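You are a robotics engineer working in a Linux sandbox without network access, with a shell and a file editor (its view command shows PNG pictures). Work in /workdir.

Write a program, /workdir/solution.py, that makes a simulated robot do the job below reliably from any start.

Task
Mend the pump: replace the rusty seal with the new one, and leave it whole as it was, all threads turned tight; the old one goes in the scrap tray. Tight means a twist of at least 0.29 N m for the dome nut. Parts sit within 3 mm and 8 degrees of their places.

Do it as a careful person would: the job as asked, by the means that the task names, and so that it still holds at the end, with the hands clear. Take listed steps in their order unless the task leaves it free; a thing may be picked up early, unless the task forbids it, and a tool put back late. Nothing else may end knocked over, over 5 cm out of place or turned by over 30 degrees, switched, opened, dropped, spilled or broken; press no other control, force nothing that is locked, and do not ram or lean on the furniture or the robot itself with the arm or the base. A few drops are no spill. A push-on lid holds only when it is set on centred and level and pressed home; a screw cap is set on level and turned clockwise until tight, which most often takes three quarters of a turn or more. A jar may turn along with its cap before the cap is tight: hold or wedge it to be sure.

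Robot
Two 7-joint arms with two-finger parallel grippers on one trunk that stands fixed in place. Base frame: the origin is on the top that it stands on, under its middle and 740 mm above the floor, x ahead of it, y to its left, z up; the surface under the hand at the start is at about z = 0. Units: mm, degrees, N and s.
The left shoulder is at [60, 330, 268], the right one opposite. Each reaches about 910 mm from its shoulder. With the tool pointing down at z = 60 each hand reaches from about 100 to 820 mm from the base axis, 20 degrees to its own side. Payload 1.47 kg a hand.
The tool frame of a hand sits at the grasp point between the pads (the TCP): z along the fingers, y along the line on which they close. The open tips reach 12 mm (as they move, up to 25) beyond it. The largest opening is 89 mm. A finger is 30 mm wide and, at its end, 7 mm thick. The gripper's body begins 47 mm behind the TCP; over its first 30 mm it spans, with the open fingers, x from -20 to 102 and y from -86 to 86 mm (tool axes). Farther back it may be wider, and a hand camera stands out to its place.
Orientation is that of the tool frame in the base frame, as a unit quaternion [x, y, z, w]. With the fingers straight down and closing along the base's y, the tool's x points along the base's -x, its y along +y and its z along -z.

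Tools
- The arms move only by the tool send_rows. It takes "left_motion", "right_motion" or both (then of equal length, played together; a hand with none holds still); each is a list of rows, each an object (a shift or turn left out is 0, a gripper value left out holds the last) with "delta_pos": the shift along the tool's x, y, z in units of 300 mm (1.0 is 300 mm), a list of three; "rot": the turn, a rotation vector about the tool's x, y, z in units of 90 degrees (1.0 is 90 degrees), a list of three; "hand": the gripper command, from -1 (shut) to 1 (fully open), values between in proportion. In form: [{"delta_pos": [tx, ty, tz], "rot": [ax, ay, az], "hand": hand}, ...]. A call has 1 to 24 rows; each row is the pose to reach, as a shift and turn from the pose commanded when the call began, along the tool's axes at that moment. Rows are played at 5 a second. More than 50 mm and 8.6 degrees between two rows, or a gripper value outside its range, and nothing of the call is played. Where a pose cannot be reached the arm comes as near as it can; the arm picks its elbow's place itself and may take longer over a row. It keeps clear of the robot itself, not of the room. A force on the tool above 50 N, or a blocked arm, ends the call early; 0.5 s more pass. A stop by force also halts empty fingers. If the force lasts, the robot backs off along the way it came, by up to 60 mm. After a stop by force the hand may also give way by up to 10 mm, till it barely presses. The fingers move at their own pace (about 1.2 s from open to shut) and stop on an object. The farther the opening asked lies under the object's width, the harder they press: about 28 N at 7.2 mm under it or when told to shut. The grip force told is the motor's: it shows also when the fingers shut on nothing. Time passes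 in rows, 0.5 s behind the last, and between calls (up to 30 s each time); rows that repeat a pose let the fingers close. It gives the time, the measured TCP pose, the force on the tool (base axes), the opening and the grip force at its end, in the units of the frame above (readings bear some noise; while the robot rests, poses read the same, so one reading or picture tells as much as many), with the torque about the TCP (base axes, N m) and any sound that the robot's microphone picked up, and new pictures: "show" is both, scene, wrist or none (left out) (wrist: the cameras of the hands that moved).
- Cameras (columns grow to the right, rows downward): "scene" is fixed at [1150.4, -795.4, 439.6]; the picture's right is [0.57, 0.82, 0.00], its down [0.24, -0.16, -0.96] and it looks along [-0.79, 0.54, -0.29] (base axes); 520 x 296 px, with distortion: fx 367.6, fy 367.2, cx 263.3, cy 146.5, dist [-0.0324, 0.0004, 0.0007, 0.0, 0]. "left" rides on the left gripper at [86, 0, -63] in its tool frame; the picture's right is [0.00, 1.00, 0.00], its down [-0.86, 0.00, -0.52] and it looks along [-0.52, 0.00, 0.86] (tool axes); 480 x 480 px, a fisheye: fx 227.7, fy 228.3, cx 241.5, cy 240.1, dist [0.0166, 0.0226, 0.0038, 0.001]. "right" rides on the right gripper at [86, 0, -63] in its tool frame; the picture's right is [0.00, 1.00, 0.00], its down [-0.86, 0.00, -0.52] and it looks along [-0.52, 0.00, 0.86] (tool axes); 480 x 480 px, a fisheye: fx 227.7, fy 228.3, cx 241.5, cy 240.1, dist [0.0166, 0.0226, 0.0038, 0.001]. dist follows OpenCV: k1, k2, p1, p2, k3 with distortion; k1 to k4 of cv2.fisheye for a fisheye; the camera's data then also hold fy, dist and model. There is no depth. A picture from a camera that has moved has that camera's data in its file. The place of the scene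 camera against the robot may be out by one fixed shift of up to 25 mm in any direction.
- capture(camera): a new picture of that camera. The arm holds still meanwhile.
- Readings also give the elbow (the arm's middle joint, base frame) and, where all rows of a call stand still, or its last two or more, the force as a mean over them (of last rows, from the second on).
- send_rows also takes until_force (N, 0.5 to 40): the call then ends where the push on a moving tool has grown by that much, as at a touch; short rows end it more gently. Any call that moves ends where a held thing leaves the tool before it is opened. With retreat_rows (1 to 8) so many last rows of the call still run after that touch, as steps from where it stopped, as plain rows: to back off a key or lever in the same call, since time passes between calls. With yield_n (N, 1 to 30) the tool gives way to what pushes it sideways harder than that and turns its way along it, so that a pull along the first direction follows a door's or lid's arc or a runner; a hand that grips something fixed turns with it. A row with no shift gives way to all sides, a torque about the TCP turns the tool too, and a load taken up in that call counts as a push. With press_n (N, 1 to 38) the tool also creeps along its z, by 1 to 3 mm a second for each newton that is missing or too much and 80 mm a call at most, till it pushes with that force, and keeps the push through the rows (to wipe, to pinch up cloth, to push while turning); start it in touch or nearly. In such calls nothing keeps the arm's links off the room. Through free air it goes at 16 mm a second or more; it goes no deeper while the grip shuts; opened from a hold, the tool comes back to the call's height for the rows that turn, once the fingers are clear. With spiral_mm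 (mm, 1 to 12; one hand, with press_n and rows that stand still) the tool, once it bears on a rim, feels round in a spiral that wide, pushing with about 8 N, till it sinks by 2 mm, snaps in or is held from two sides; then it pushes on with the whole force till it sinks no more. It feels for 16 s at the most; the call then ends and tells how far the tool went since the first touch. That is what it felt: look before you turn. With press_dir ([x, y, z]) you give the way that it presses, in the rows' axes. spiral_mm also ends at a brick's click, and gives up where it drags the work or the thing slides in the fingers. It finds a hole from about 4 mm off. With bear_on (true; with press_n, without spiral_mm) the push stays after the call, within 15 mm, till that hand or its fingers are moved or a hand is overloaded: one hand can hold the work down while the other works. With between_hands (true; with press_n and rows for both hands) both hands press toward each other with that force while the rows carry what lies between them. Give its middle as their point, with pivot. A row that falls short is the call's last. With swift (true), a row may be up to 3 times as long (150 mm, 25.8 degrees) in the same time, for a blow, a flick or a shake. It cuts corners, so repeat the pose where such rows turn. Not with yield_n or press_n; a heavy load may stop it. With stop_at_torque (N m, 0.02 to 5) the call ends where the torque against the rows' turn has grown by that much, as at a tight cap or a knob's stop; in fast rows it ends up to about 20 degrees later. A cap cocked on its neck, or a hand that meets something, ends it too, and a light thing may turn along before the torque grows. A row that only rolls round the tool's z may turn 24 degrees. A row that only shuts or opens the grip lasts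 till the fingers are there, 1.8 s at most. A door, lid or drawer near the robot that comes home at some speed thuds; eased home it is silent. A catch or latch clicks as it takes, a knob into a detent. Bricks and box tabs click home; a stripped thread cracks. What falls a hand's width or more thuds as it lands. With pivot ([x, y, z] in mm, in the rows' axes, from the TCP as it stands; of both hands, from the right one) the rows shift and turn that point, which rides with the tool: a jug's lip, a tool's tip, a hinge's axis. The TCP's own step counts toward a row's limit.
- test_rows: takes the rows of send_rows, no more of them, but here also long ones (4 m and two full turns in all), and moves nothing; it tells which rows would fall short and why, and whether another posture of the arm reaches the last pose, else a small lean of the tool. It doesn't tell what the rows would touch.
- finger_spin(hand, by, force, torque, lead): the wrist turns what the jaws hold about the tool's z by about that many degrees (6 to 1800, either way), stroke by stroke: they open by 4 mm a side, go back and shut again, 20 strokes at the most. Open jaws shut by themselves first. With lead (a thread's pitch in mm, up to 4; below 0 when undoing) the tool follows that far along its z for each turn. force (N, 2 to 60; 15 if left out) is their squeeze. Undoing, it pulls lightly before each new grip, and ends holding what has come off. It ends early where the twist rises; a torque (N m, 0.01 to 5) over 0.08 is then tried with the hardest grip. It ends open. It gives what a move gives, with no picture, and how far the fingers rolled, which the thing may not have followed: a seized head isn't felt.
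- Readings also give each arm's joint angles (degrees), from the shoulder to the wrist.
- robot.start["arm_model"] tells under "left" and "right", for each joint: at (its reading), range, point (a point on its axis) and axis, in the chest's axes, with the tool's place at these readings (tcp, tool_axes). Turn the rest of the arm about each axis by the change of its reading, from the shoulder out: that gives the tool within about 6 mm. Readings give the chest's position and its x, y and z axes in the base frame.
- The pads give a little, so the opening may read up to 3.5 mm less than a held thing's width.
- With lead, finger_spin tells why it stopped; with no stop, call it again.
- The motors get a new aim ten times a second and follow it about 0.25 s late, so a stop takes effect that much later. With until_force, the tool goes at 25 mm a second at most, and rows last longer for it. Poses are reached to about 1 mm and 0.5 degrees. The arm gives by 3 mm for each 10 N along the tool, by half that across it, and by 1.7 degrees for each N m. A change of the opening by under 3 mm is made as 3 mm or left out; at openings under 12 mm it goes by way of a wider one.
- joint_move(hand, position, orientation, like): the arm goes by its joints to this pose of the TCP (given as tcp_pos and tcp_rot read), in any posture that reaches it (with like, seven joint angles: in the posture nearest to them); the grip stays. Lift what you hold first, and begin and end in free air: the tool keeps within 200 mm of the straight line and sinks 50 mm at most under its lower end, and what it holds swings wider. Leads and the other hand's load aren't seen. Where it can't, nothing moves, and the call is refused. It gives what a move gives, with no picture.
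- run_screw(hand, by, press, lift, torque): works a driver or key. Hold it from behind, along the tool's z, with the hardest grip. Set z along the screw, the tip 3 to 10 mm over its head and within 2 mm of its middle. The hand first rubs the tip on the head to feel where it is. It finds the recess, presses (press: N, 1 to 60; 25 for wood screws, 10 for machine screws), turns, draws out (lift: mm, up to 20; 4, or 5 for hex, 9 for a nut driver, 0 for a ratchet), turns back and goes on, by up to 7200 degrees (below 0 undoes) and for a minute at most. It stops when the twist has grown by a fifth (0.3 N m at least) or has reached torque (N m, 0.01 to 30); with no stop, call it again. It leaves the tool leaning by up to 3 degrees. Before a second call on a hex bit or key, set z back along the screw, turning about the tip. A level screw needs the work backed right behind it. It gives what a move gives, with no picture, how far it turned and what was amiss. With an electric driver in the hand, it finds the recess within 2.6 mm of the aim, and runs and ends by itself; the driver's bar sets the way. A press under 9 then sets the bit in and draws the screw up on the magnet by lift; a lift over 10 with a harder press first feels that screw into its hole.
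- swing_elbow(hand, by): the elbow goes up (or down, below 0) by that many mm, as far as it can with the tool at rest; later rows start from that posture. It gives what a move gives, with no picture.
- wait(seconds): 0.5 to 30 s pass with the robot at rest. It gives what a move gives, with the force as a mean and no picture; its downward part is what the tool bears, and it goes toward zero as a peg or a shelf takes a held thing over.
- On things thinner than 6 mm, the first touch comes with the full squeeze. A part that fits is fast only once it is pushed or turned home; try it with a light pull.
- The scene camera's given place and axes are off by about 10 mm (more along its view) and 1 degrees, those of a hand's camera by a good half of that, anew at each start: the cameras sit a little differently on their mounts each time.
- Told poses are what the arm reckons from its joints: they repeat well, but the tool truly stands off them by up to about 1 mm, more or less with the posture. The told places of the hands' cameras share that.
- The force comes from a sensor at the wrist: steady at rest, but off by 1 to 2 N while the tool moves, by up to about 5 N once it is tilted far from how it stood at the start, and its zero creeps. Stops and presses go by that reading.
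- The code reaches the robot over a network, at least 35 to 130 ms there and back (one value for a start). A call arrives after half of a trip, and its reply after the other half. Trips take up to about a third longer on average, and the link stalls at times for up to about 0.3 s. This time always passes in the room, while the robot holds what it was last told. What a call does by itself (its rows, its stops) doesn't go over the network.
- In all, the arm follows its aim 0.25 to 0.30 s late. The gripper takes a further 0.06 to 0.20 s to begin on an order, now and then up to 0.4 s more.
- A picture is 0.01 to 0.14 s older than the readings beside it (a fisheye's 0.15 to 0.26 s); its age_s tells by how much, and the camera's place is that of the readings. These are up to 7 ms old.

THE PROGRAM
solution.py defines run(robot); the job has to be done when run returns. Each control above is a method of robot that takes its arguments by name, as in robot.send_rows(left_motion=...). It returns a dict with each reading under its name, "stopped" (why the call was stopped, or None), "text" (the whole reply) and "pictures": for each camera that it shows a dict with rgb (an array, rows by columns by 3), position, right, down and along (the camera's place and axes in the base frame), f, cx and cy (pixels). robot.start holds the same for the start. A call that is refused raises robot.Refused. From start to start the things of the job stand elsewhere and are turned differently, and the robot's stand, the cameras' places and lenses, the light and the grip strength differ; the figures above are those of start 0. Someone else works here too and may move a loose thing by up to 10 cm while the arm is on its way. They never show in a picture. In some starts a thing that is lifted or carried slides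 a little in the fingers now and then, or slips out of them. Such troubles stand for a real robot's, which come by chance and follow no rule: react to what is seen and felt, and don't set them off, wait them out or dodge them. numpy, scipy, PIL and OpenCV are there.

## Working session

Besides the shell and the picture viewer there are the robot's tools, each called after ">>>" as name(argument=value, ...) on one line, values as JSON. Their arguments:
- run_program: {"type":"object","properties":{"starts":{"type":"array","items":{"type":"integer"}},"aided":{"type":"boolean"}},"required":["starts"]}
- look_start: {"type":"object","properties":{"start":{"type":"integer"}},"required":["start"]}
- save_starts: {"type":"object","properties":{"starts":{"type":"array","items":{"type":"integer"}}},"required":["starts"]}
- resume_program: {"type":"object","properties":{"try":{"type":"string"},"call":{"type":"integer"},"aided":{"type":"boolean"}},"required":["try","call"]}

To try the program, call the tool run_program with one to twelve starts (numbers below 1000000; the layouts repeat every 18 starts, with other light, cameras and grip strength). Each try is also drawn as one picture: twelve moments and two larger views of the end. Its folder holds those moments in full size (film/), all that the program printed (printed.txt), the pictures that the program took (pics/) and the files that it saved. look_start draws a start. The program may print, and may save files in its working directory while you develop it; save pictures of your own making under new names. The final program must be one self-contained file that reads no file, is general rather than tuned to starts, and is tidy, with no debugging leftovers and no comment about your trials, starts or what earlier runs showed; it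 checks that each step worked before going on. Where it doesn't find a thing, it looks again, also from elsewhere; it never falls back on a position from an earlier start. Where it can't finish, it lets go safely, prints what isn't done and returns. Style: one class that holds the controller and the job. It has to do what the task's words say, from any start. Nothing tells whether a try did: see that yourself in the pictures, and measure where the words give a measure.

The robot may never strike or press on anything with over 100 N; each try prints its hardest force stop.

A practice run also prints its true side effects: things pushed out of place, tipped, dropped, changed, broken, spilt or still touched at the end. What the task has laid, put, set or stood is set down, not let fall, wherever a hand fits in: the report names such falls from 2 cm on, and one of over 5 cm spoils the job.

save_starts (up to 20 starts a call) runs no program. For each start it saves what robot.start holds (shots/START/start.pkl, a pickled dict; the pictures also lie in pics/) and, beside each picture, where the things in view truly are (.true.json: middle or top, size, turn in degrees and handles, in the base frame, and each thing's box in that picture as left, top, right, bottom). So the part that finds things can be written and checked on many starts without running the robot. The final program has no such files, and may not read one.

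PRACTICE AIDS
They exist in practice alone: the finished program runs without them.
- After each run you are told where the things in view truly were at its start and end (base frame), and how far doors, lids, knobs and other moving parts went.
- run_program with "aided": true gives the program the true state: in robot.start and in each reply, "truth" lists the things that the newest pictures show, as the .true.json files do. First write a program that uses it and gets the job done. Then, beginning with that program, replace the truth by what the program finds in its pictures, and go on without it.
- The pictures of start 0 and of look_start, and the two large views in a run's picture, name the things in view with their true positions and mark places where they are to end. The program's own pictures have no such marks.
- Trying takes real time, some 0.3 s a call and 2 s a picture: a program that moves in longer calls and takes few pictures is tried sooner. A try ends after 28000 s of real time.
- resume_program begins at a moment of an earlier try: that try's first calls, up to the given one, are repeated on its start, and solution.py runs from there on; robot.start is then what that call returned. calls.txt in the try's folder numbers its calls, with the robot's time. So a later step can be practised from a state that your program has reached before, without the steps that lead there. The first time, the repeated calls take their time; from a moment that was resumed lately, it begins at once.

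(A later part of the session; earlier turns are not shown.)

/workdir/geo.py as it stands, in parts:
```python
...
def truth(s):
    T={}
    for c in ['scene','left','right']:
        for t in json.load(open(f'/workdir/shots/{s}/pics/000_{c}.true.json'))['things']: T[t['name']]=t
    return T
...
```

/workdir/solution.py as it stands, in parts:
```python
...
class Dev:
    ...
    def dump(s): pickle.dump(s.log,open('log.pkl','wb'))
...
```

View /workdir/tmp.png

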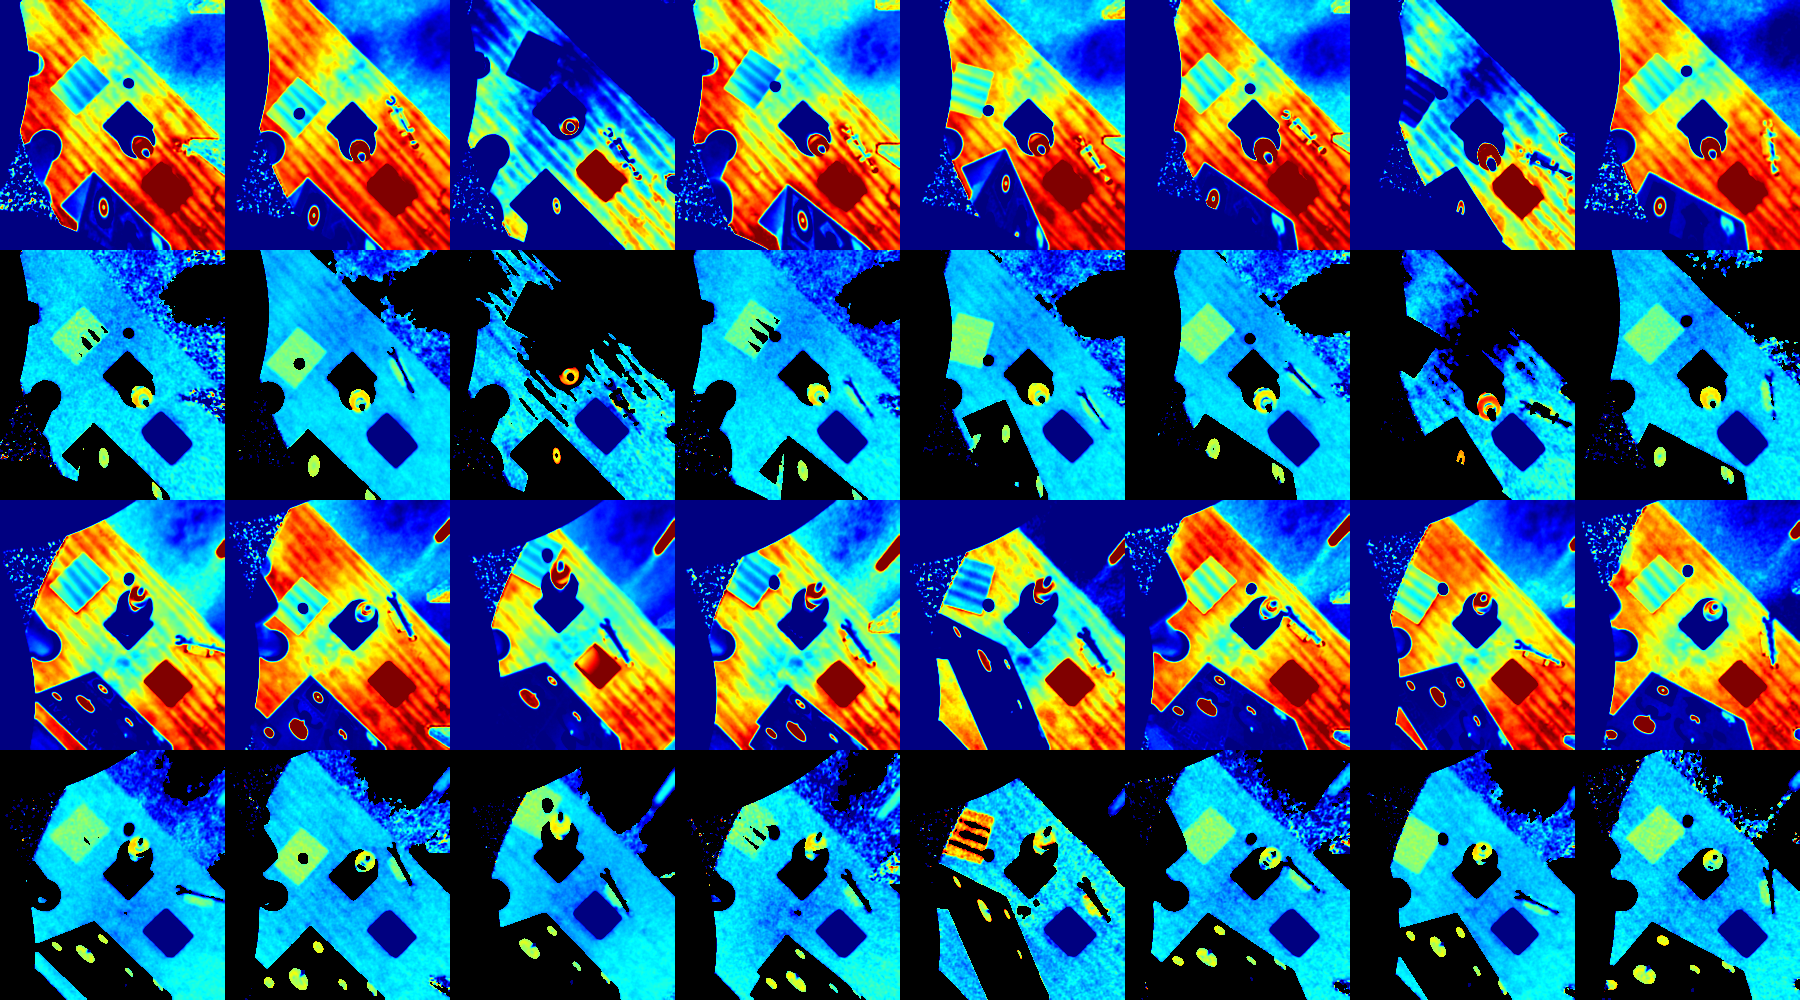

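```bash
mkdir -p /workdir/src && cd /workdir && cat > src/a_head.py <<'EOF'
"""Replaces the shaft seal of a coolant pump.

The dome nut and the impeller come off and are parked on the bench, the rusty
seal goes into the scrap tray, and the new seal, the impeller and the nut go on.
Things are found with the hand cameras, which are first calibrated on the pump;
whatever fits closely is done by feel. Units: mm, degrees, N and N m.
"""
from collections import namedtuple

import cv2
import numpy as np
from scipy.optimize import least_squares, minimize
from scipy.spatial.transform import Rotation

# width: across the jaws; seat: height of its underside on the pump;
# opening: of the jaws on the way to it; bite: height of the fingertips as they draw it off
Part = namedtuple("Part", "name width height seat opening bite")
NUT = Part("dome nut", 17.0, 20.0, 142.0, 42.0, 143.5)
IMPELLER = Part("impeller", 56.0, 18.0, 124.0, 80.0, 121.0)
OLD_SEAL = Part("rusty seal", 33.0, 18.0, 106.0, 56.0, 106.7)
NEW_SEAL = Part("new seal", 33.0, 18.0, 106.0, 56.0, 106.7)

STUD_TOP = 152.0
KEY_TOP = 141.0
PITCH = 1.5
TIGHT = 0.29

SHOULDER = {"left": np.array([60.0, 330.0]), "right": np.array([60.0, -330.0])}
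REST = {"left": np.array([280.0, 200.0, 380.0]), "right": np.array([480.0, -440.0, 380.0])}
UP = np.array([0.0, 0.0, 1.0])


class Setback(Exception):
    """A step did not work out; it may be tried again."""


class Failure(Exception):
    """The job cannot be finished."""


def at(xy, z):
    return np.array([xy[0], xy[1], z], float)


def heading(vector):
    return np.degrees(np.arctan2(vector[1], vector[0]))


def direction(angle):
    return np.stack([np.cos(np.radians(angle)), np.sin(np.radians(angle))], -1)


def wrap(angle, period=360.0):
    return (angle + period / 2) % period - period / 2


def tool_axes(yaw, lean=0.0):
    """Fingers down, closing along the base's y turned by yaw; lean lifts the camera's side."""
    return Rotation.from_euler("ZY", [yaw, 180.0 + lean], degrees=True).as_matrix()


def tip_reach(opening):
    """How far the fingertips stand beyond the TCP."""
    return np.sqrt(55.0 ** 2 - (opening / 2 - 9.0) ** 2) - 30.0

EOF
cat > src/c_motion.py <<'EOF'

class PumpRepair:
    def __init__(self, robot):
        self.robot = robot
        self.now = robot.start
        self.aim = {}
        self.holding = None
        self.hand = "right"
        self.axis = None
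        self.pump_yaw = 0.0
        self.lies_at = {}
        self.init_eyes()
        for hand in SHOULDER:
            self.resync(hand)

    # ---------------------------------------------------------------- moving

    def reading(self, name):
        return np.array(self.now[f"{self.hand}_{name}"], float)

    @property
    def pos(self):
        return self.reading("tcp_pos")

    @property
    def width(self):
        return float(self.reading("gripper_width"))

    @property
    def twist(self):
        return float(self.reading("ft_torque")[2])

    @property
    def yaw(self):
        return self.aim[self.hand][2]

    def resync(self, hand=None):
        """Takes the measured pose for the commanded one."""
        hand = hand or self.hand
        pos = np.array(self.now[f"{hand}_tcp_pos"], float)
        axes = Rotation.from_quat(self.now[f"{hand}_tcp_rot"]).as_matrix()
        roll = self.now[f"{hand}_joint angles"][6] * (1 if hand == "right" else -1)
        near = heading(pos[:2] - SHOULDER[hand]) + 180 - roll
        yaw = near + wrap(heading(axes[:, 1]) - 90 - near)
        lean = np.degrees(np.arcsin(np.clip(axes[2, 0], -1, 1)))
        self.aim[hand] = (pos, axes, yaw, lean)

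    def play(self, path, opening=None, **guard):
        """Takes the hand through (position, yaw, lean) rows; True if a guard stopped it."""
        while path:
            origin, frame, first_yaw, _ = self.aim[self.hand]
            rows = []
            for pos, yaw, lean in path[:24]:
                if rows and abs(yaw - first_yaw) > 165:
                    break
                axes = tool_axes(yaw, lean)
                row = {"delta_pos": (frame.T @ (pos - origin) / 300).tolist(),
                       "rot": (Rotation.from_matrix(frame.T @ axes).as_rotvec(degrees=True) / 90).tolist()}
                if opening is not None:
                    row["hand"] = float(np.clip(opening / 44.5 - 1, -1, 1))
                rows.append(row)
                self.aim[self.hand] = (pos, axes, yaw, lean)
            path = path[len(rows):]
            self.now = self.robot.send_rows(**{f"{self.hand}_motion": rows}, **guard)
            stopped = self.now["stopped"]
            if stopped or "press_n" in guard:
                self.resync()
            if stopped and "asked" not in stopped:
                raise Setback(stopped)
            if stopped:
                return True
        return False

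    def move(self, pos=None, yaw=None, lean=0.0, speed=120.0, turn=7.5, settle=0, opening=None, **guard):
        """A straight move; above creeping speed it starts and ends softly."""
        pos0, axes0, yaw0, lean0 = self.aim[self.hand]
        pos = pos0 if pos is None else np.asarray(pos, float)
        yaw = yaw0 if yaw is None else yaw
        length = np.linalg.norm(pos - pos0)
        soft = speed > 25 and length > 10
        count = max(length / (speed / 5) * (np.pi / 2 if soft else 1), 1)
        count = max(count, np.hypot(yaw - yaw0, lean - lean0) / turn * (np.pi / 2 if soft else 1))
        share = np.arange(1, np.ceil(count) + 1) / np.ceil(count)
        if soft:
            share = (1 - np.cos(np.pi * share)) / 2
        path = [(pos0 + s * (pos - pos0), yaw0 + s * (yaw - yaw0), lean0 + s * (lean - lean0)) for s in share]
        return self.play(path + path[-1:] * settle, opening, **guard)

    def shift(self, step, **options):
        pos, _, _, lean = self.aim[self.hand]
        return self.move(pos + step, lean=lean, **options)

    def home_in(self, pos, yaw=None):
        """Brings the hand, in free air, as close to a pose as the arm allows."""
        for _ in range(4):
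            self.move(pos, yaw, speed=50, settle=1)
            miss = pos - self.pos
            if np.hypot(*miss[:2]) < 0.4 and abs(miss[2]) < 0.7:
                return
            self.resync()

    def safe_height(self, xy):
        """The TCP height at which the hand and its load pass over everything but the leaflet."""
        return np.interp(np.linalg.norm(xy - self.axis, axis=-1), [90, 140, 200, 240], [200, 150, 125, 80])

    def travel(self, xy, yaw=None, z=0.0, opening=None):
        """Rises, crosses the bench as low as is safe, and ends above xy."""
        speed = 110.0 if self.holding else 220.0
        self.resync()
        start = self.pos
        if start[2] < self.safe_height(start[:2]) - 3 or abs(self.aim[self.hand][3]) > 3:
            start = at(start, max(start[2], self.safe_height(start[:2])))
            self.move(start, speed=speed / 2)
        goal = at(xy, max(z, self.safe_height(xy)))
        yaw0, yaw = self.yaw, self.yaw if yaw is None else yaw
        line = start + np.linspace(0, 1, 200)[:, None] * (goal - start)
        line[:, 2] = np.maximum(line[:, 2], self.safe_height(line[:, :2]))
        arc = np.r_[0, np.cumsum(np.linalg.norm(np.diff(line, axis=0), axis=1) + 1e-6)]
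        count = np.ceil(np.pi / 2 * max(arc[-1] / (speed / 5), abs(yaw - yaw0) / 7.5, 0.5))
        share = (1 - np.cos(np.pi * np.arange(1, count + 1) / count)) / 2
        self.play([(np.array([np.interp(s * arc[-1], arc, line[:, k]) for k in range(3)]),
                    yaw0 + s * (yaw - yaw0), 0.0) for s in share], opening)
        if np.linalg.norm(self.pos - goal) > 8:
            raise Setback("the arm fell short")

    def use(self, hand):
        """Hands the work to this arm; the other one moves out of its way."""
        if hand != self.hand:
            self.travel(REST[self.hand][:2], self.easy_yaw(REST[self.hand][:2]), REST[self.hand][2])
            self.hand = hand

    def easy_yaw(self, xy, like=None, period=180.0):
        """A yaw that suits the wrist and keeps the elbow off the wall; with like, one of that kind."""
        best = heading(xy - SHOULDER[self.hand]) + (130.0 if self.hand == "right" else 180.0)
        return best if like is None else best + wrap(like - best, period)

    def jaws(self, opening):
        """Moves the fingers and returns the opening that they come to."""
        if opening > 0:
            self.holding = None
        self.shift(0.0, opening=opening, settle=1)
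        for _ in range(3):
            before = self.width
            if abs(before - opening) < 2 or (opening == 0 and self.reading("gripper_force") > 15):
                break
            self.shift(0.0, settle=2)
        return self.width

    def touch(self, lowest, force=4.0):
        """Lowers the hand till it meets something, twice over; False if it gets down to lowest."""
        xy, last = self.aim[self.hand][0][:2], np.inf
        while True:
            lean = self.aim[self.hand][3]
            if not self.move(at(xy, lowest), lean=lean, speed=10 if last < np.inf else 20, until_force=force):
                return False
            if last - self.pos[2] < 0.6:
                return True
            last = self.pos[2]

    def give(self, rise=0.0, yaw=None):
        """One small step in contact, giving way to what pushes the hand sideways."""
        self.shift(at(0.12 * self.reading("force"), rise), yaw=yaw, speed=25, settle=1)
        return self.reading("force")

    def relax(self):
        """Takes all strain off a hand that holds or touches something fixed."""
        for _ in range(10):
            force = self.reading("force")
            if np.linalg.norm(force) < 2.2 and abs(self.twist) < 0.12:
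                return
            self.give(np.clip(0.3 * force[2], -6, 6), self.yaw + np.clip(1.5 * self.twist, -2, 2))

EOF
cat > src/e_job.py <<'EOF'
    # ---------------------------------------------------------------- loose parts

    def grip(self, part):
        width = self.jaws(0)
        if abs(width - part.width - 0.5) > 3.2:
            self.jaws(part.opening)
            raise Setback(f"the jaws shut to {width:.0f} mm, not on the {part.name}")
        self.holding = part
        return width

    def reach_for(self, part, xy, yaw, centre_z):
        """Lowers the open fingers beside a loose part and shuts them just above what it stands on."""
        self.travel(xy, yaw, opening=part.opening)
        self.jaws(part.opening)
        self.move(at(xy, centre_z + 14 + tip_reach(part.opening)), speed=40, until_force=8)
        self.touch(tip_reach(part.opening) - 3)
        support = self.pos[2] - tip_reach(part.opening)
        if support > centre_z - 1.5:
            raise Setback(f"the fingers came down on something at the {part.name}")
        self.home_in(at(xy, support + 0.9 + tip_reach(part.width)))
        self.grip(part)
        return support

    def set_down(self, part, xy, yaw, floor=0.0):
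        self.travel(xy, yaw)
        self.move(at(xy, floor + tip_reach(part.width) + 28), speed=60)
        if not self.touch(floor + tip_reach(part.width) - 6):
            raise Setback(f"found nothing to set the {part.name} on")
        self.shift(0.7 * UP)
        self.jaws(part.width + 14)
        self.lies_at[part] = self.pos[:2]
        self.shift(35 * UP, speed=60)

    def park(self, part):
        spot = self.free_spot(part)
        self.set_down(part, spot, self.best_grasp(part, spot)[1])

    def take(self, part):
        """Ends with the part upright and centred in the right hand."""
        for _ in range(4):
            centre, up = self.locate(part)
            xy = centre[:2]
            if up[2] > np.cos(np.radians(10)) and self.hand == "right" and self.roomy(part, xy):
                break
            self.reach_for(part, *self.best_grasp(part, xy, up), centre[2])
            self.park(part)
        else:
            raise Setback(f"could not stand the {part.name} in a clear place")
        yaw = self.easy_yaw(xy)
        turns = (60, -60, 0) if part is NUT else (45, -45)
        self.reach_for(part, xy, yaw + turns[0], centre[2])
        grasp = self.pos
        for turn in turns[1:]:
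            self.jaws(part.width + 12)
            self.move(yaw=yaw + turn, turn=15)
            self.home_in(grasp)
            self.grip(part)

    # ---------------------------------------------------------------- the pump

    def over_pump(self, opening=None, yaw=None):
        self.use("right")
        self.travel(self.axis, self.easy_yaw(self.axis) if yaw is None else yaw, opening=opening)

    def stack_top(self, press=0.0):
        """Height of what is on the shaft, felt with a fingertip on each side of the stud."""
        gap = 17.0
        self.over_pump(gap)
        self.jaws(gap)
        self.home_in(at(self.axis, 192))
        self.touch(NEW_SEAL.seat + tip_reach(gap) - 3)
        if press:
            self.push(press)
        top = self.pos[2] - tip_reach(gap)
        self.relax()
        self.move(at(self.axis, 195), speed=60)
        return top

    def push(self, force, lowest=0.0):
        """Presses down in small steps till this force moves the hand no further."""
        for _ in range(50):
            before, felt = self.pos[2], self.reading("force")[2]
            felt = self.give(-np.clip(0.4 * (force + 1.5 - felt), 0.0, 2.5))[2]
            if self.pos[2] < lowest or (felt > force and before - self.pos[2] < 0.15):
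                return

    def close_on_shaft(self, part, yaw=None):
        self.over_pump(part.opening, yaw)
        self.jaws(part.opening)
        level = part.bite + tip_reach(part.width)
        self.home_in(at(self.axis, 192))
        if self.touch(level, force=6):
            raise Setback(f"the fingers met something above the {part.name}")
        self.home_in(at(self.axis, level))
        self.grip(part)
        self.relax()

    def regrip_nut(self, yaw):
        level = self.pos[2]
        self.jaws(28)
        self.move(at(self.axis, level), yaw, turn=7.5)
        self.grip(NUT)
        self.relax()

    def find_flats(self):
        """Turns the grip till the jaws lie on two flats of the nut, going by their opening."""
        way = 1
        for _ in range(6):
            width = self.width
            if width < NUT.width + 0.4:
                return
            off = 30 - np.degrees(np.arccos(min((width + 0.2) / 19.63, 1.0)))
            self.regrip_nut(self.yaw + way * off)
            if self.width > width - 0.2:
                way = -way

    def feel_axis(self):
        """Each grip on the nut draws the hand onto a line through the shaft; they cross on its axis."""
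        yaw, lines, offsets = self.yaw, [], []
        for turn in (60, -60, 0):
            self.regrip_nut(yaw + turn)
            lines.append(direction(yaw + turn + 90))
            offsets.append(lines[-1] @ self.pos[:2])
        self.axis = np.linalg.lstsq(lines, offsets, rcond=None)[0]

    def wring(self, way):
        """Turns the gripped nut a little (way 1: undoing); returns the twists that it met."""
        twists = []
        for _ in range(8):
            self.give(yaw=self.yaw + 2 * way)
            twists.append(-way * self.twist)
        return twists

    def spin(self, by, **options):
        self.now = self.robot.finger_spin(hand=self.hand, by=by, force=30, lead=np.sign(by) * PITCH, **options)
        self.resync()
        self.holding = NUT if abs(self.width - NUT.width) < 3 else None
        return self.now["text"]

    def unscrew_nut(self):
        self.close_on_shaft(NUT, self.easy_yaw(self.axis, self.pump_yaw, 60))
        self.find_flats()
        self.feel_axis()
        for _ in range(5):
            twists = self.wring(1)
            if twists[-1] < 0.17 and self.width < NUT.width + 0.8:
                break
            self.regrip_nut(self.yaw - 16)
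            self.find_flats()
        else:
            raise Failure("the dome nut will not come loose")
        for _ in range(5):
            if "come off" in self.spin(-720):
                break
            self.home_in(at(self.axis, self.pos[2]))
        if self.holding is not NUT:
            raise Setback("the dome nut did not come off in the fingers")
        self.park(NUT)

    def draw_off(self, part):
        """Pulls a pressed-on part straight up off the shaft."""
        self.close_on_shaft(part)
        clear = self.pos[2] + KEY_TOP - part.seat + 3
        for _ in range(60):
            pull = -self.reading("force")[2]
            if self.pos[2] > clear and pull < 5:
                break
            if pull > 41:
                self.relax()
                self.jaws(part.opening)
                raise Setback(f"the {part.name} sits too fast")
            self.give(2.5 if pull < 30 else 1.2)
        self.move(at(self.pos, 200), speed=30)

    def scrap_seal(self):
        tray, yaw = self.find_tray()
        self.set_down(OLD_SEAL, tray, yaw, floor=4.0)

    def thread_on(self, part, yaw=None):
        """Lowers a held ring over the stud, feeling round for it if it lands on top."""
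        self.over_pump(yaw=yaw)
        hang = tip_reach(part.width) + 0.9
        for offset in [(0, 0), *(r * direction(a) for r in (1.3, 2.6) for a in (0, 180, 60, 240, 120, 300))]:
            self.home_in(at(self.axis + offset, STUD_TOP + hang + 9))
            self.touch(KEY_TOP + hang - 4)
            if self.pos[2] - hang < STUD_TOP - 3:
                return hang
        self.park(part)
        raise Setback(f"the {part.name} does not go over the stud")

    def press_home(self, part, hang):
        self.push(36, lowest=part.seat + hang + 0.5)
        self.relax()
        self.jaws(part.opening)
        self.move(at(self.axis, 195), speed=60)
        top = self.stack_top(press=36)
        if abs(top - part.seat - part.height) > 1.5:
            raise Setback(f"the {part.name} stands {top - part.seat - part.height:.1f} mm off its seat")

    def fit_seal(self):
        self.take(NEW_SEAL)
        self.press_home(NEW_SEAL, self.thread_on(NEW_SEAL))

    def fit_impeller(self):
        self.take(IMPELLER)
        first = self.easy_yaw(self.axis) - 90
        hang = self.thread_on(IMPELLER, first)
        self.seek_key(first + 200)
        self.press_home(IMPELLER, hang)

    def seek_key(self, last_yaw):
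        """Turns the impeller under a light push till its flats take hold of the shaft's."""
        while self.yaw < last_yaw:
            self.give(np.clip(0.35 * (self.reading("force")[2] - 5.5), -1.5, 1.5), self.yaw + 2.5)
            if self.twist < -0.25:
                self.give(yaw=self.yaw - 3.5 + 1.7 * self.twist)
                return
        self.park(IMPELLER)
        raise Setback("the impeller did not find its key")

    def screw_on_nut(self):
        self.take(NUT)
        first = self.easy_yaw(self.axis) + 90
        self.over_pump(yaw=first)
        self.home_in(at(self.axis, 190))
        self.touch(168)
        self.give(-1.0)
        for _ in range(6):
            self.move(yaw=self.yaw - 30, turn=15)
            self.give(np.clip(0.35 * (self.reading("force")[2] - 4), -1.5, 1.5))
        self.relax()
        for _ in range(3):
            pull = -self.give(1.0)[2]
        self.relax()
        if pull < 3:
            self.park(NUT)
            raise Setback("the nut did not catch the thread")
        for _ in range(5):
            if "stopped" in self.spin(720, torque=0.4):
                break
            self.home_in(at(self.axis, self.pos[2]))
        self.close_on_shaft(NUT, self.easy_yaw(self.axis, self.yaw, 60))
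        self.find_flats()
        twists = self.wring(-1)
        self.relax()
        self.jaws(NUT.opening)
        self.move(at(self.axis, 200), speed=60)
        if max(twists) < TIGHT:
            raise Setback("the nut is not tight")

EOF
cat > dev/aid1.py <<'EOF'
    def init_eyes(self): pass
import pickle
np.set_printoptions(precision=1,suppress=True,linewidth=200)
class Spy:
    def __init__(s,robot): s.r=robot; s.start=robot.start; s.Refused=robot.Refused; s.pics=[]; s.truth={}; s.n=0; s.tag=''; s.trace=open('trace.txt','w'); s.note('start',{},robot.start)
    def note(s,name,kw,o):
        for t in o.get('truth') or []: s.truth[t['name'] if 'centre' in t else t['name']+' top']=t
        if o.get('pictures'): s.pics.append(dict(n=s.n,tag=s.tag,pictures=o['pictures'],truth=o.get('truth'),now=getattr(s,'now',o)))
        if 't' in o:
            s.now={k:v for k,v in o.items() if k not in('pictures','truth','text')}
            h='left' if 'left_motion' in kw else 'right'
            x=[l for l in o['text'].split('\n') if not l.startswith(('left','right','chest','t:','stops so','hardest')) and 'changed by as much' not in l]
            yaw=heading(Rotation.from_quat(o[h+'_tcp_rot']).as_matrix()[:,1])-90
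            e=o[h+'_elbow']
            print(s.n,o['t'],name[:6],h[0],o[h+'_tcp_pos'],'y%.0f'%(yaw%360),'F',o[h+'_force'],'Tz',o[h+'_ft_torque'][2],'w',o[h+'_gripper_width'],'e%.0f'%((e[0]+e[1])*.707),'U' if o['stopped'] else '',*x,file=s.trace)
            if x and name!='start': print('   !',s.n,*[l[:110] for l in x])
    def __getattr__(s,name):
        def f(**kw):
            o=getattr(s.r,name)(**kw); s.n+=1; s.note(name,kw,o); return o
        return f
class Aided(PumpRepair):
    def T(s,name): return s.robot.truth[name]
    def shot(s,tag): s.robot.tag=tag; s.robot.capture(camera=s.hand)
    def say(s,*a): print(s.robot.n,'t%.0f'%s.now['t'],*a); print('#',*a,file=s.robot.trace)
    def calibrate(s):
        y=s.easy_yaw(s.axis)
        for dy,z in((-90,225),(0,290),(90,225)):
            s.travel(s.axis,y+dy,z,opening=89); s.shift(0.,settle=1); s.shot('calib')
    def locate(s,part):
        for k in range(3):
            xy=np.array(s.T(part.name)['centre'][:2])
            s.use('right' if np.linalg.norm(xy-SHOULDER['right'])>315 else 'left')
            if s.hand=='left' and not s.left_done: s.left_done=True; s.calibrate()
            y=s.easy_yaw(xy)
            for dy in(-50,50):
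                s.travel(xy+[3,-4],y+dy,opening=89); s.shift(0.,settle=1); s.shot('close '+part.name)
            t=s.T(part.name); c=np.array(t['centre'])
            s.say('locate',part.name,c,t['yaw'],t['tilt'])
            if np.linalg.norm(c[:2]-xy)<5: break
            s.say('MOVED')
        if t['tilt']>50 or c[2]<0 or c[2]>40: raise Failure('lying')
        up=np.array([np.sin(np.radians(t['tilt'])),0,np.cos(np.radians(t['tilt']))])
        return c,up
    def boxdist(s,P,name):
        t=s.robot.truth.get(name)
        if t is None: return np.full(P.shape[:-1],999.)
        d=P-np.array(t['centre'][:2]); u=abs(d@direction(t['yaw']))-t['size'][0]/2; v=abs(d@direction(t['yaw']+90))-t['size'][1]/2
        return np.hypot(np.maximum(u,0),np.maximum(v,0))+np.minimum(np.maximum(u,v),0)
    def room(s,part,P,board=False):
        d=np.minimum.reduce([abs(s.boxdist(P,'spares board')) if board else s.boxdist(P,'spares board'),s.boxdist(P,'scrap tray'),s.boxdist(P,'pump spanner'),s.boxdist(P,'coolant pump'),s.boxdist(P,'leaflet')-60,
            np.linalg.norm(P-s.axis,axis=-1)-125,330-(P[...,0]+P[...,1])*.707,840-(P[...,0]-P[...,1])*.707+90])
        for p in(NUT,IMPELLER,NEW_SEAL):
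            t=s.robot.truth.get(p.name)
            if p is not part and t and t['centre'][2]<60: d=np.minimum(d,np.linalg.norm(P-np.array(t['centre'][:2]),axis=-1)-p.width/2-15)
        return d
    def roomy(s,part,xy): return s.room(part,xy,True)>part.opening/2+8
    def free_spot(s,part):
        P=np.stack(np.meshgrid(np.arange(100,800,5.),np.arange(-700,300,5.)),-1)
        r=np.linalg.norm(P-SHOULDER[s.hand],axis=-1); r2=np.linalg.norm(P-SHOULDER['right'],axis=-1)
        sc=np.minimum(s.room(part,P)-part.opening/2,40)-.03*np.linalg.norm(P-s.axis,axis=-1)-999*((r2<325)|(r2>700)|(r>760)|(r<300))
        i=np.unravel_index(sc.argmax(),sc.shape); s.say('spot',part.name,P[i],s.room(part,P[i])); return P[i]
    def best_grasp(s,part,xy,up=UP):
        best=None; y0=s.easy_yaw(xy); onb=s.boxdist(xy,'spares board')<0
        for dy in range(-90,100,10):
            y=y0+dy; X,Y=-direction(y),direction(y+90)
            F=np.array([xy+a*X+b*Y for a in(-15,0,15) for b in(-part.opening/2-9,-part.width/2,part.width/2,part.opening/2+9)])
            B=np.array([xy+a*X+b*Y for a in(-45,0,50,102) for b in(-86,-40,0,40,86)])
            sc=min(20,20 if onb else s.boxdist(F,'spares board').min(),s.boxdist(F,'coolant pump').min())+3*min(20,np.linalg.norm(B-s.axis,axis=-1).min()-70)-.02*abs(dy)
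            if best is None or sc>best[0]: best=(sc,y)
        return xy,best[1]
    def find_tray(s):
        t=s.T('scrap tray top'); xy=np.array(t['top'][:2]); s.travel(xy,s.easy_yaw(xy,t['yaw'],90),150); s.shift(0.,settle=1); s.shot('tray')
        return np.array(s.T('scrap tray top')['top'][:2]),s.yaw
    def wring(s,way):
        t=super().wring(way); s.say('wring',way,np.round(t,2).tolist(),s.width); return t
    def stack_top(s,press=0.):
        t=super().stack_top(press); s.say('top %.1f'%t); s.shot('pump'); return t
    def over_pump(s,*a,**k):
        super().over_pump(*a,**k)
        if s.holding: s.shot('held'); t=s.T(s.holding.name); s.say('held',t['centre'],t['tilt'],s.pos)
    def overview(s,tag):
        s.use('right')
        for xy,y in(((380,-90),135),((500,-400),135)):
            s.travel(np.array(xy,float),y,300,opening=89); s.shift(0.,settle=1); s.shot('over '+tag)
    def job(s):
        s.left_done=False
        s.axis=np.array(s.T('coolant pump')['centre'][:2])+[.5,-.5]; s.pump_yaw=135
        s.hand='left'; s.use('right'); s.calibrate(); s.overview('ref')
        def old(): s.draw_off(OLD_SEAL); s.scrap_seal()
        def imp(): s.draw_off(IMPELLER); s.park(IMPELLER)
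        for name,step in(('nut',s.unscrew_nut),('top',s.stack_top),('imp',imp),('top',s.stack_top),('old',old),('top',s.stack_top),('over',lambda:s.overview('mid')),('seal',s.fit_seal),('impeller',s.fit_impeller),('nut on',s.screw_on_nut)):
            for k in range(3):
                try: s.say('STEP',name); step(); break
                except Setback as e:
                    s.say('SETBACK',e); s.shot('setback'); 
                    s.jaws(min(89,s.width+25)); s.overview('lost')
                    for p in(NUT,IMPELLER,OLD_SEAL,NEW_SEAL): t=s.T(p.name); s.say('   ',p.name,t['centre'],t['yaw'],t['tilt'])
                    if name in('nut','imp') and s.T({'nut':'dome nut','imp':'impeller'}[name])['centre'][2]<60: break
                    if name=='old' and s.T('rusty seal')['centre'][2]<60:
                        try: s.locate(OLD_SEAL)
                        except Failure: pass
                        break
            else: raise Failure(name)
            if name=='nut': s.say('axis',s.axis)
        s.close_on_shaft(NUT,s.easy_yaw(s.axis,s.yaw,60)); s.find_flats(); s.wring(1); s.relax(); s.jaws(40); s.move(at(s.axis,220)); s.shot('end')
def run(robot):
    spy=Spy(robot); a=Aided(spy)
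    try: a.job()
    except (Failure,Setback) as e: print('FAILED',e)
    finally: pickle.dump(spy.pics,open('pics.pkl','wb')); spy.trace.close()
EOF
cat src/a_head.py src/c_motion.py src/e_job.py dev/aid1.py > solution.py; python3 -c "
import solution as s, numpy as np
print(s.tool_axes(0).round(2)); print(s.tool_axes(0,30).round(2)); print(s.tool_axes(135).round(2), s.tip_reach(17), s.tip_reach(88.9))"
```

```text
[[-1.  0.  0.]
 [ 0.  1.  0.]
 [-0.  0. -1.]]
[[-0.9  0.  -0.5]
 [ 0.   1.   0. ]
 [ 0.5  0.  -0.9]]
[[ 0.7 -0.7 -0. ]
 [-0.7 -0.7  0. ]
 [-0.   0.  -1. ]] 24.99772722576816 12.051129592437825
```

>>> run_program(starts=[4,2], aided=true)

```text
start 4: the program crashed; ended at 591 s after 292 calls; force stops 0; side effects: none; picture: runs/015_start4/film.png
truly, at the start (base frame, mm): new seal middle [274.0, 6.0, 21.0], turned 98.0 degrees; impeller middle [318.0, -177.0, 133.0], turned 135.0 degrees; dome nut middle [318.0, -177.0, 152.0], turned 135.0 degrees; rusty seal middle [318.0, -177.0, 115.0], turned 135.0 degrees; scrap tray top [467.0, -410.0, 4.0], turned 135.0 degrees; leaflet middle [342.0, -612.0, 133.0], turned 134.0 degrees; coolant pump middle [318.0, -177.0, 76.0], turned 135.0 degrees; scrap tray middle [467.0, -410.0, 14.0], turned 135.0 degrees; spares board middle [223.0, 15.0, 6.0], turned 152.0 degrees; pump spanner middle [542.0, -326.0, 25.0], turned 123.0 degrees; spanner rest middle [542.0, -326.0, 11.0], turned 123.0 degrees
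truly, at the end (base frame, mm): new seal middle [319.0, -177.0, 115.0], turned 116.0 degrees; impeller middle [637.0, -287.0, 9.0], turned 104.0 degrees; dome nut middle [501.0, -134.0, 10.0], turned -26.0 degrees; rusty seal middle [467.0, -410.0, 13.0], turned 108.0 degrees; scrap tray top [469.0, -409.0, 4.0], turned 135.0 degrees; coolant pump middle [318.0, -177.0, 76.0], turned 135.0 degrees; spares board middle [223.0, 15.0, 6.0], turned 152.0 degrees; pump spanner middle [542.0, -326.0, 25.0], turned 123.0 degrees; spanner rest middle [542.0, -326.0, 11.0], turned 123.0 degrees; scrap tray middle [469.0, -409.0, 14.0], turned 135.0 degrees; leaflet middle [342.0, -612.0, 133.0], turned 134.0 degrees
18 t34 STEP nut
51 t80 wring 1 [0.22, 0.31, 0.2, 0.07, 0.2, 0.11, 0.12, 0.07] 17.2
   ! 52 fingers rolled: -720.0 strokes: 5
   ! 57 fingers rolled: -720.0 strokes: 6
   ! 59 fingers rolled: -720.0 strokes: 6 stopped: it has come off its thread and is still held
59 t255 spot dome nut [ 500. -135.] 61.630937033398965
68 t275 axis [ 318.  -176.4]
68 t275 STEP top
78 t289 top 142.2
79 t289 STEP imp
106 t319 spot impeller [ 635. -285.] 80.82656325454055
114 t335 STEP top
124 t350 top 124.7
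125 t350 STEP old
159 t395 STEP top
169 t411 top 106.4
170 t411 STEP over
177 t419 STEP seal
183 t430 locate new seal [274.   6.  21.] 98.0 0
193 t447 spot new seal [ 565. -200.] 68.41394147463816
209 t477 locate new seal [ 566. -201.    9.] 54.0 0
226 t503 held [318.0, -176.0, 184.0] 0 [ 318.4 -176.1  199.9]
   ! 265 stopped in row 1 (right hand): the held thing left the tool; the commanded pose is now the measured one
265 t548 SETBACK stopped in row 1 (right hand): the held thing left the tool; the commanded pose is now the measured one
274 t557     dome nut [501.0, -134.0, 10.0] -26.0 0
274 t557     impeller [637.0, -287.0, 9.0] 104.0 0
274 t557     rusty seal [467.0, -410.0, 13.0] 108.0 0
274 t557     new seal [319.0, -177.0, 115.0] 116.0 0
274 t557 STEP seal
292 t591 locate new seal [ 319. -177.  115.] 116.0 0
FAILED lying
Traceback (most recent call last):
  File "solution.py", line 597, in run
    finally: pickle.dump(spy.pics,open('pics.pkl','wb')); spy.trace.close()
             ~~~~~~~~~~~^^^^^^^^^^^^^^^^^^^^^^^^^^^^^^^^
AttributeError: Can't get local object 'Spy.__getattr__.<locals>.f'

start 2: the program crashed; ended at 587 s after 287 calls; force stops 0; side effects: none; picture: runs/015_start2/film.png
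truly, at the start (base frame, mm): new seal middle [186.0, -186.0, 21.0], turned 50.0 degrees; impeller middle [389.0, -247.0, 133.0], turned 135.0 degrees; dome nut middle [389.0, -247.0, 152.0], turned 135.0 degrees; rusty seal middle [389.0, -247.0, 115.0], turned 135.0 degrees; scrap tray top [537.0, -481.0, 4.0], turned 135.0 degrees; coolant pump middle [389.0, -247.0, 76.0], turned 135.0 degrees; leaflet middle [300.0, -663.0, 133.0], turned 136.0 degrees
truly, at the end (base frame, mm): new seal middle [389.0, -247.0, 115.0], turned 63.0 degrees; impeller middle [354.0, -44.0, 9.0], turned 166.0 degrees; dome nut middle [405.0, -164.0, 20.0], turned 86.0 degrees; rusty seal middle [538.0, -481.0, 13.0], turned 133.0 degrees; scrap tray top [538.0, -481.0, 4.0], turned 135.0 degrees; coolant pump middle [389.0, -247.0, 76.0], turned 135.0 degrees; pump spanner middle [575.0, -218.0, 25.0], turned 118.0 degrees; spanner rest middle [575.0, -218.0, 11.0], turned 118.0 degrees; spares board middle [171.0, -170.0, 6.0], turned 139.0 degrees; scrap tray middle [538.0, -481.0, 14.0], turned 135.0 degrees; leaflet middle [300.0, -663.0, 133.0], turned 136.0 degrees
17 t32 STEP nut
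45 t71 wring 1 [0.29, 0.26, 0.15, 0.22, 0.12, 0.15, 0.11, 0.01] 17.3
   ! 46 fingers rolled: -720.0 strokes: 5
   ! 48 fingers rolled: -720.0 strokes: 5
   ! 50 fingers rolled: -720.0 strokes: 5 stopped: it has come off its thread and is still held
50 t246 spot dome nut [425. -65.] 61.14032096983664
   ! 52 heard: thud stopped in row 18 (right hand): the held thing left the tool; the commanded pose is now the measured one
52 t251 SETBACK stopped in row 18 (right hand): the held thing left the tool; the commanded pose is now the measured one
61 t264     dome nut [405.0, -164.0, 20.0] 86.0 0
61 t264     impeller [389.0, -247.0, 133.0] 135.0 0
61 t264     rusty seal [389.0, -247.0, 115.0] 135.0 0
61 t264     new seal [186.0, -186.0, 21.0] 50.0 0
61 t264 axis [ 388.9 -247.6]
61 t264 STEP top
70 t276 top 142.1
71 t276 STEP imp
93 t303 spot impeller [355. -45.] 80.42420793052335
100 t317 STEP top
108 t330 top 124.3
109 t330 STEP old
148 t382 STEP top
157 t398 top 106.2
158 t398 STEP over
165 t406 STEP seal
183 t440 locate new seal [ 186. -186.   21.] 50.0 0
193 t456 spot new seal [245. -15.] 69.79184367674819
209 t488 locate new seal [245. -16.   9.] 64.0 0
226 t514 held [390.0, -248.0, 183.0] 0 [ 389.8 -247.9  200.7]
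   ! 272 stopped in row 1 (right hand): the held thing left the tool; the commanded pose is now the measured one
272 t567 SETBACK stopped in row 1 (right hand): the held thing left the tool; the commanded pose is now the measured one
281 t577     dome nut [405.0, -164.0, 20.0] 86.0 0
281 t577     impeller [354.0, -44.0, 9.0] 166.0 0
281 t577     rusty seal [538.0, -481.0, 13.0] 133.0 0
281 t577     new seal [389.0, -247.0, 115.0] 63.0 0
281 t577 STEP seal
287 t587 locate new seal [ 389. -247.  115.] 63.0 0
FAILED lying
Traceback (most recent call last):
  File "solution.py", line 597, in run
    finally: pickle.dump(spy.pics,open('pics.pkl','wb')); spy.trace.close()
             ~~~~~~~~~~~^^^^^^^^^^^^^^^^^^^^^^^^^^^^^^^^
AttributeError: Can't get local object 'Spy.__getattr__.<locals>.f'
```

```bash
cd /workdir; for r in runs/01[56]_*; do echo == $r; cut -c1-170 $r/printed.txt; done
```

```text
== runs/015_start2
17 t32 STEP nut
45 t71 wring 1 [0.29, 0.26, 0.15, 0.22, 0.12, 0.15, 0.11, 0.01] 17.3
   ! 46 fingers rolled: -720.0 strokes: 5
   ! 48 fingers rolled: -720.0 strokes: 5
   ! 50 fingers rolled: -720.0 strokes: 5 stopped: it has come off its thread and is still held
50 t246 spot dome nut [425. -65.] 61.14032096983664
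   ! 52 heard: thud stopped in row 18 (right hand): the held thing left the tool; the commanded pose is now the measured one
52 t251 SETBACK stopped in row 18 (right hand): the held thing left the tool; the commanded pose is now the measured one
61 t264     dome nut [405.0, -164.0, 20.0] 86.0 0
61 t264     impeller [389.0, -247.0, 133.0] 135.0 0
61 t264     rusty seal [389.0, -247.0, 115.0] 135.0 0
61 t264     new seal [186.0, -186.0, 21.0] 50.0 0
61 t264 axis [ 388.9 -247.6]
61 t264 STEP top
70 t276 top 142.1
71 t276 STEP imp
93 t303 spot impeller [355. -45.] 80.42420793052335
100 t317 STEP top
108 t330 top 124.3
109 t330 STEP old
148 t382 STEP top
157 t398 top 106.2
158 t398 STEP over
165 t406 STEP seal
183 t440 locate new seal [ 186. -186.   21.] 50.0 0
193 t456 spot new seal [245. -15.] 69.79184367674819
209 t488 locate new seal [245. -16.   9.] 64.0 0
226 t514 held [390.0, -248.0, 183.0] 0 [ 389.8 -247.9  200.7]
   ! 272 stopped in row 1 (right hand): the held thing left the tool; the commanded pose is now the measured one
272 t567 SETBACK stopped in row 1 (right hand): the held thing left the tool; the commanded pose is now the measured one
281 t577     dome nut [405.0, -164.0, 20.0] 86.0 0
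281 t577     impeller [354.0, -44.0, 9.0] 166.0 0
281 t577     rusty seal [538.0, -481.0, 13.0] 133.0 0
281 t577     new seal [389.0, -247.0, 115.0] 63.0 0
281 t577 STEP seal
287 t587 locate new seal [ 389. -247.  115.] 63.0 0
FAILED lying
Traceback (most recent call last):
  File "solution.py", line 597, in run
    finally: pickle.dump(spy.pics,open('pics.pkl','wb')); spy.trace.close()
             ~~~~~~~~~~~^^^^^^^^^^^^^^^^^^^^^^^^^^^^^^^^
AttributeError: Can't get local object 'Spy.__getattr__.<locals>.f'
== runs/015_start4
18 t34 STEP nut
51 t80 wring 1 [0.22, 0.31, 0.2, 0.07, 0.2, 0.11, 0.12, 0.07] 17.2
   ! 52 fingers rolled: -720.0 strokes: 5
   ! 57 fingers rolled: -720.0 strokes: 6
   ! 59 fingers rolled: -720.0 strokes: 6 stopped: it has come off its thread and is still held
59 t255 spot dome nut [ 500. -135.] 61.630937033398965
68 t275 axis [ 318.  -176.4]
68 t275 STEP top
78 t289 top 142.2
79 t289 STEP imp
106 t319 spot impeller [ 635. -285.] 80.82656325454055
114 t335 STEP top
124 t350 top 124.7
125 t350 STEP old
159 t395 STEP top
169 t411 top 106.4
170 t411 STEP over
177 t419 STEP seal
183 t430 locate new seal [274.   6.  21.] 98.0 0
193 t447 spot new seal [ 565. -200.] 68.41394147463816
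209 t477 locate new seal [ 566. -201.    9.] 54.0 0
226 t503 held [318.0, -176.0, 184.0] 0 [ 318.4 -176.1  199.9]
   ! 265 stopped in row 1 (right hand): the held thing left the tool; the commanded pose is now the measured one
265 t548 SETBACK stopped in row 1 (right hand): the held thing left the tool; the commanded pose is now the measured one
274 t557     dome nut [501.0, -134.0, 10.0] -26.0 0
274 t557     impeller [637.0, -287.0, 9.0] 104.0 0
274 t557     rusty seal [467.0, -410.0, 13.0] 108.0 0
274 t557     new seal [319.0, -177.0, 115.0] 116.0 0
274 t557 STEP seal
292 t591 locate new seal [ 319. -177.  115.] 116.0 0
FAILED lying
Traceback (most recent call last):
  File "solution.py", line 597, in run
    finally: pickle.dump(spy.pics,open('pics.pkl','wb')); spy.trace.close()
             ~~~~~~~~~~~^^^^^^^^^^^^^^^^^^^^^^^^^^^^^^^^
AttributeError: Can't get local object 'Spy.__getattr__.<locals>.f'
```

```bash
cd /workdir && sed -i "s/now=getattr(s,'now',o)/now=s.__dict__.get('now')/" dev/aid1.py && grep -v '^#' runs/015_start4/trace.txt | sed -n '228,232p;250,267p' | cut -c1-125; echo; grep -v '^#' runs/015_start2/trace.txt | sed -n '51,53p;266,273p' | cut -c1-125; for r in runs/015*; do grep -o ' e-[0-9]*' $r/trace.txt | sort -u | tail -1; done
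```

```text
243 521.1 send_r r [318.7, -177.1, 134.4] y161 F [0.2, 0.8, 8.3] Tz 0.01 w 34.0 e-286 
244 522.0 send_r r [318.8, -176.8, 131.2] y161 F [-0.5, -0.6, 8.5] Tz 0.01 w 34.0 e-283 
245 523.0 send_r r [318.8, -176.8, 131.1] y161 F [2.8, 1.3, 1.4] Tz 0.01 w 34.0 e-283 
246 524.0 send_r r [318.8, -176.8, 131.1] y161 F [2.7, 1.2, 1.5] Tz 0.01 w 34.0 e-283 
247 525.0 send_r r [318.5, -177.0, 131.1] y161 F [3.2, 1.7, -0.7] Tz 0.01 w 34.0 e-284 
265 547.9 send_r r [317.6, -175.2, 149.6] y161 F [-2.9, -1.1, 2.9] Tz -0.02 w 15.6 e-291 U stopped in row 1 (right hand): the
267 548.9 send_r r [318.5, -175.3, 149.4] y161 F [-0.1, -0.2, -0.2] Tz 0.01 w 40.5 e-291 
268 550.3 send_r r [318.1, -175.1, 200.2] y161 F [0.3, -0.4, -0.3] Tz 0.01 w 40.5 e-315 
269 552.0 send_r r [379.5, -90.3, 300.2] y135 F [-0.2, -0.5, -0.1] Tz 0.0 w 88.8 e-222 
270 553.0 send_r r [379.1, -90.2, 300.1] y135 F [-0.2, -0.3, -0.2] Tz 0.0 w 88.8 e-223 
272 556.1 send_r r [500.7, -400.5, 300.0] y135 F [0.2, -0.1, -0.6] Tz 0.01 w 88.8 e-209 
273 557.0 send_r r [500.8, -400.3, 300.0] y135 F [0.1, -0.3, -0.2] Tz 0.01 w 88.8 e-209 
275 558.7 send_r r [479.7, -439.4, 380.4] y115 F [0.0, -0.2, -0.1] Tz 0.01 w 88.8 e-221 
276 564.1 send_r l [317.7, -170.8, 227.7] y29 F [0.5, 0.3, 0.1] Tz -0.04 w 88.8 e252 
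277 565.1 send_r l [318.8, -176.7, 224.8] y27 F [-0.1, 0.1, -0.2] Tz -0.04 w 88.8 e252 
278 566.0 send_r l [318.8, -176.7, 224.8] y27 F [0.2, 0.0, -0.3] Tz -0.05 w 88.8 e252 
280 570.5 send_r l [318.0, -176.4, 290.8] y117 F [0.1, 0.0, 0.0] Tz -0.04 w 88.8 e242 
281 571.5 send_r l [317.8, -175.9, 290.4] y117 F [0.0, 0.0, -0.2] Tz -0.03 w 88.8 e242 
283 575.9 send_r l [317.7, -176.0, 225.1] y207 F [0.2, 0.0, -0.1] Tz -0.04 w 88.8 e226 
284 576.9 send_r l [317.7, -175.9, 225.2] y207 F [0.4, -0.1, -0.1] Tz -0.04 w 88.8 e226 
286 582.3 send_r l [321.5, -180.8, 201.9] y80 F [0.5, 0.0, -0.1] Tz -0.03 w 88.8 e247 
287 584.1 send_r l [322.1, -181.0, 199.9] y67 F [0.3, 0.2, -0.5] Tz -0.03 w 88.8 e246 
288 585.1 send_r l [322.1, -181.0, 199.9] y67 F [0.2, 0.1, -0.3] Tz -0.04 w 88.8 e246 

56 258.5 send_r r [380.4, -90.6, 300.4] y135 F [0.2, 0.1, 0.3] Tz 0.0 w 88.7 e-219 
57 259.5 send_r r [380.3, -90.6, 300.4] y135 F [0.2, 0.2, 0.3] Tz -0.01 w 88.7 e-219 
59 262.6 send_r r [500.2, -399.6, 299.0] y135 F [-0.2, -0.1, 0.2] Tz 0.0 w 88.7 e-192 
 e-86
 e-97
```

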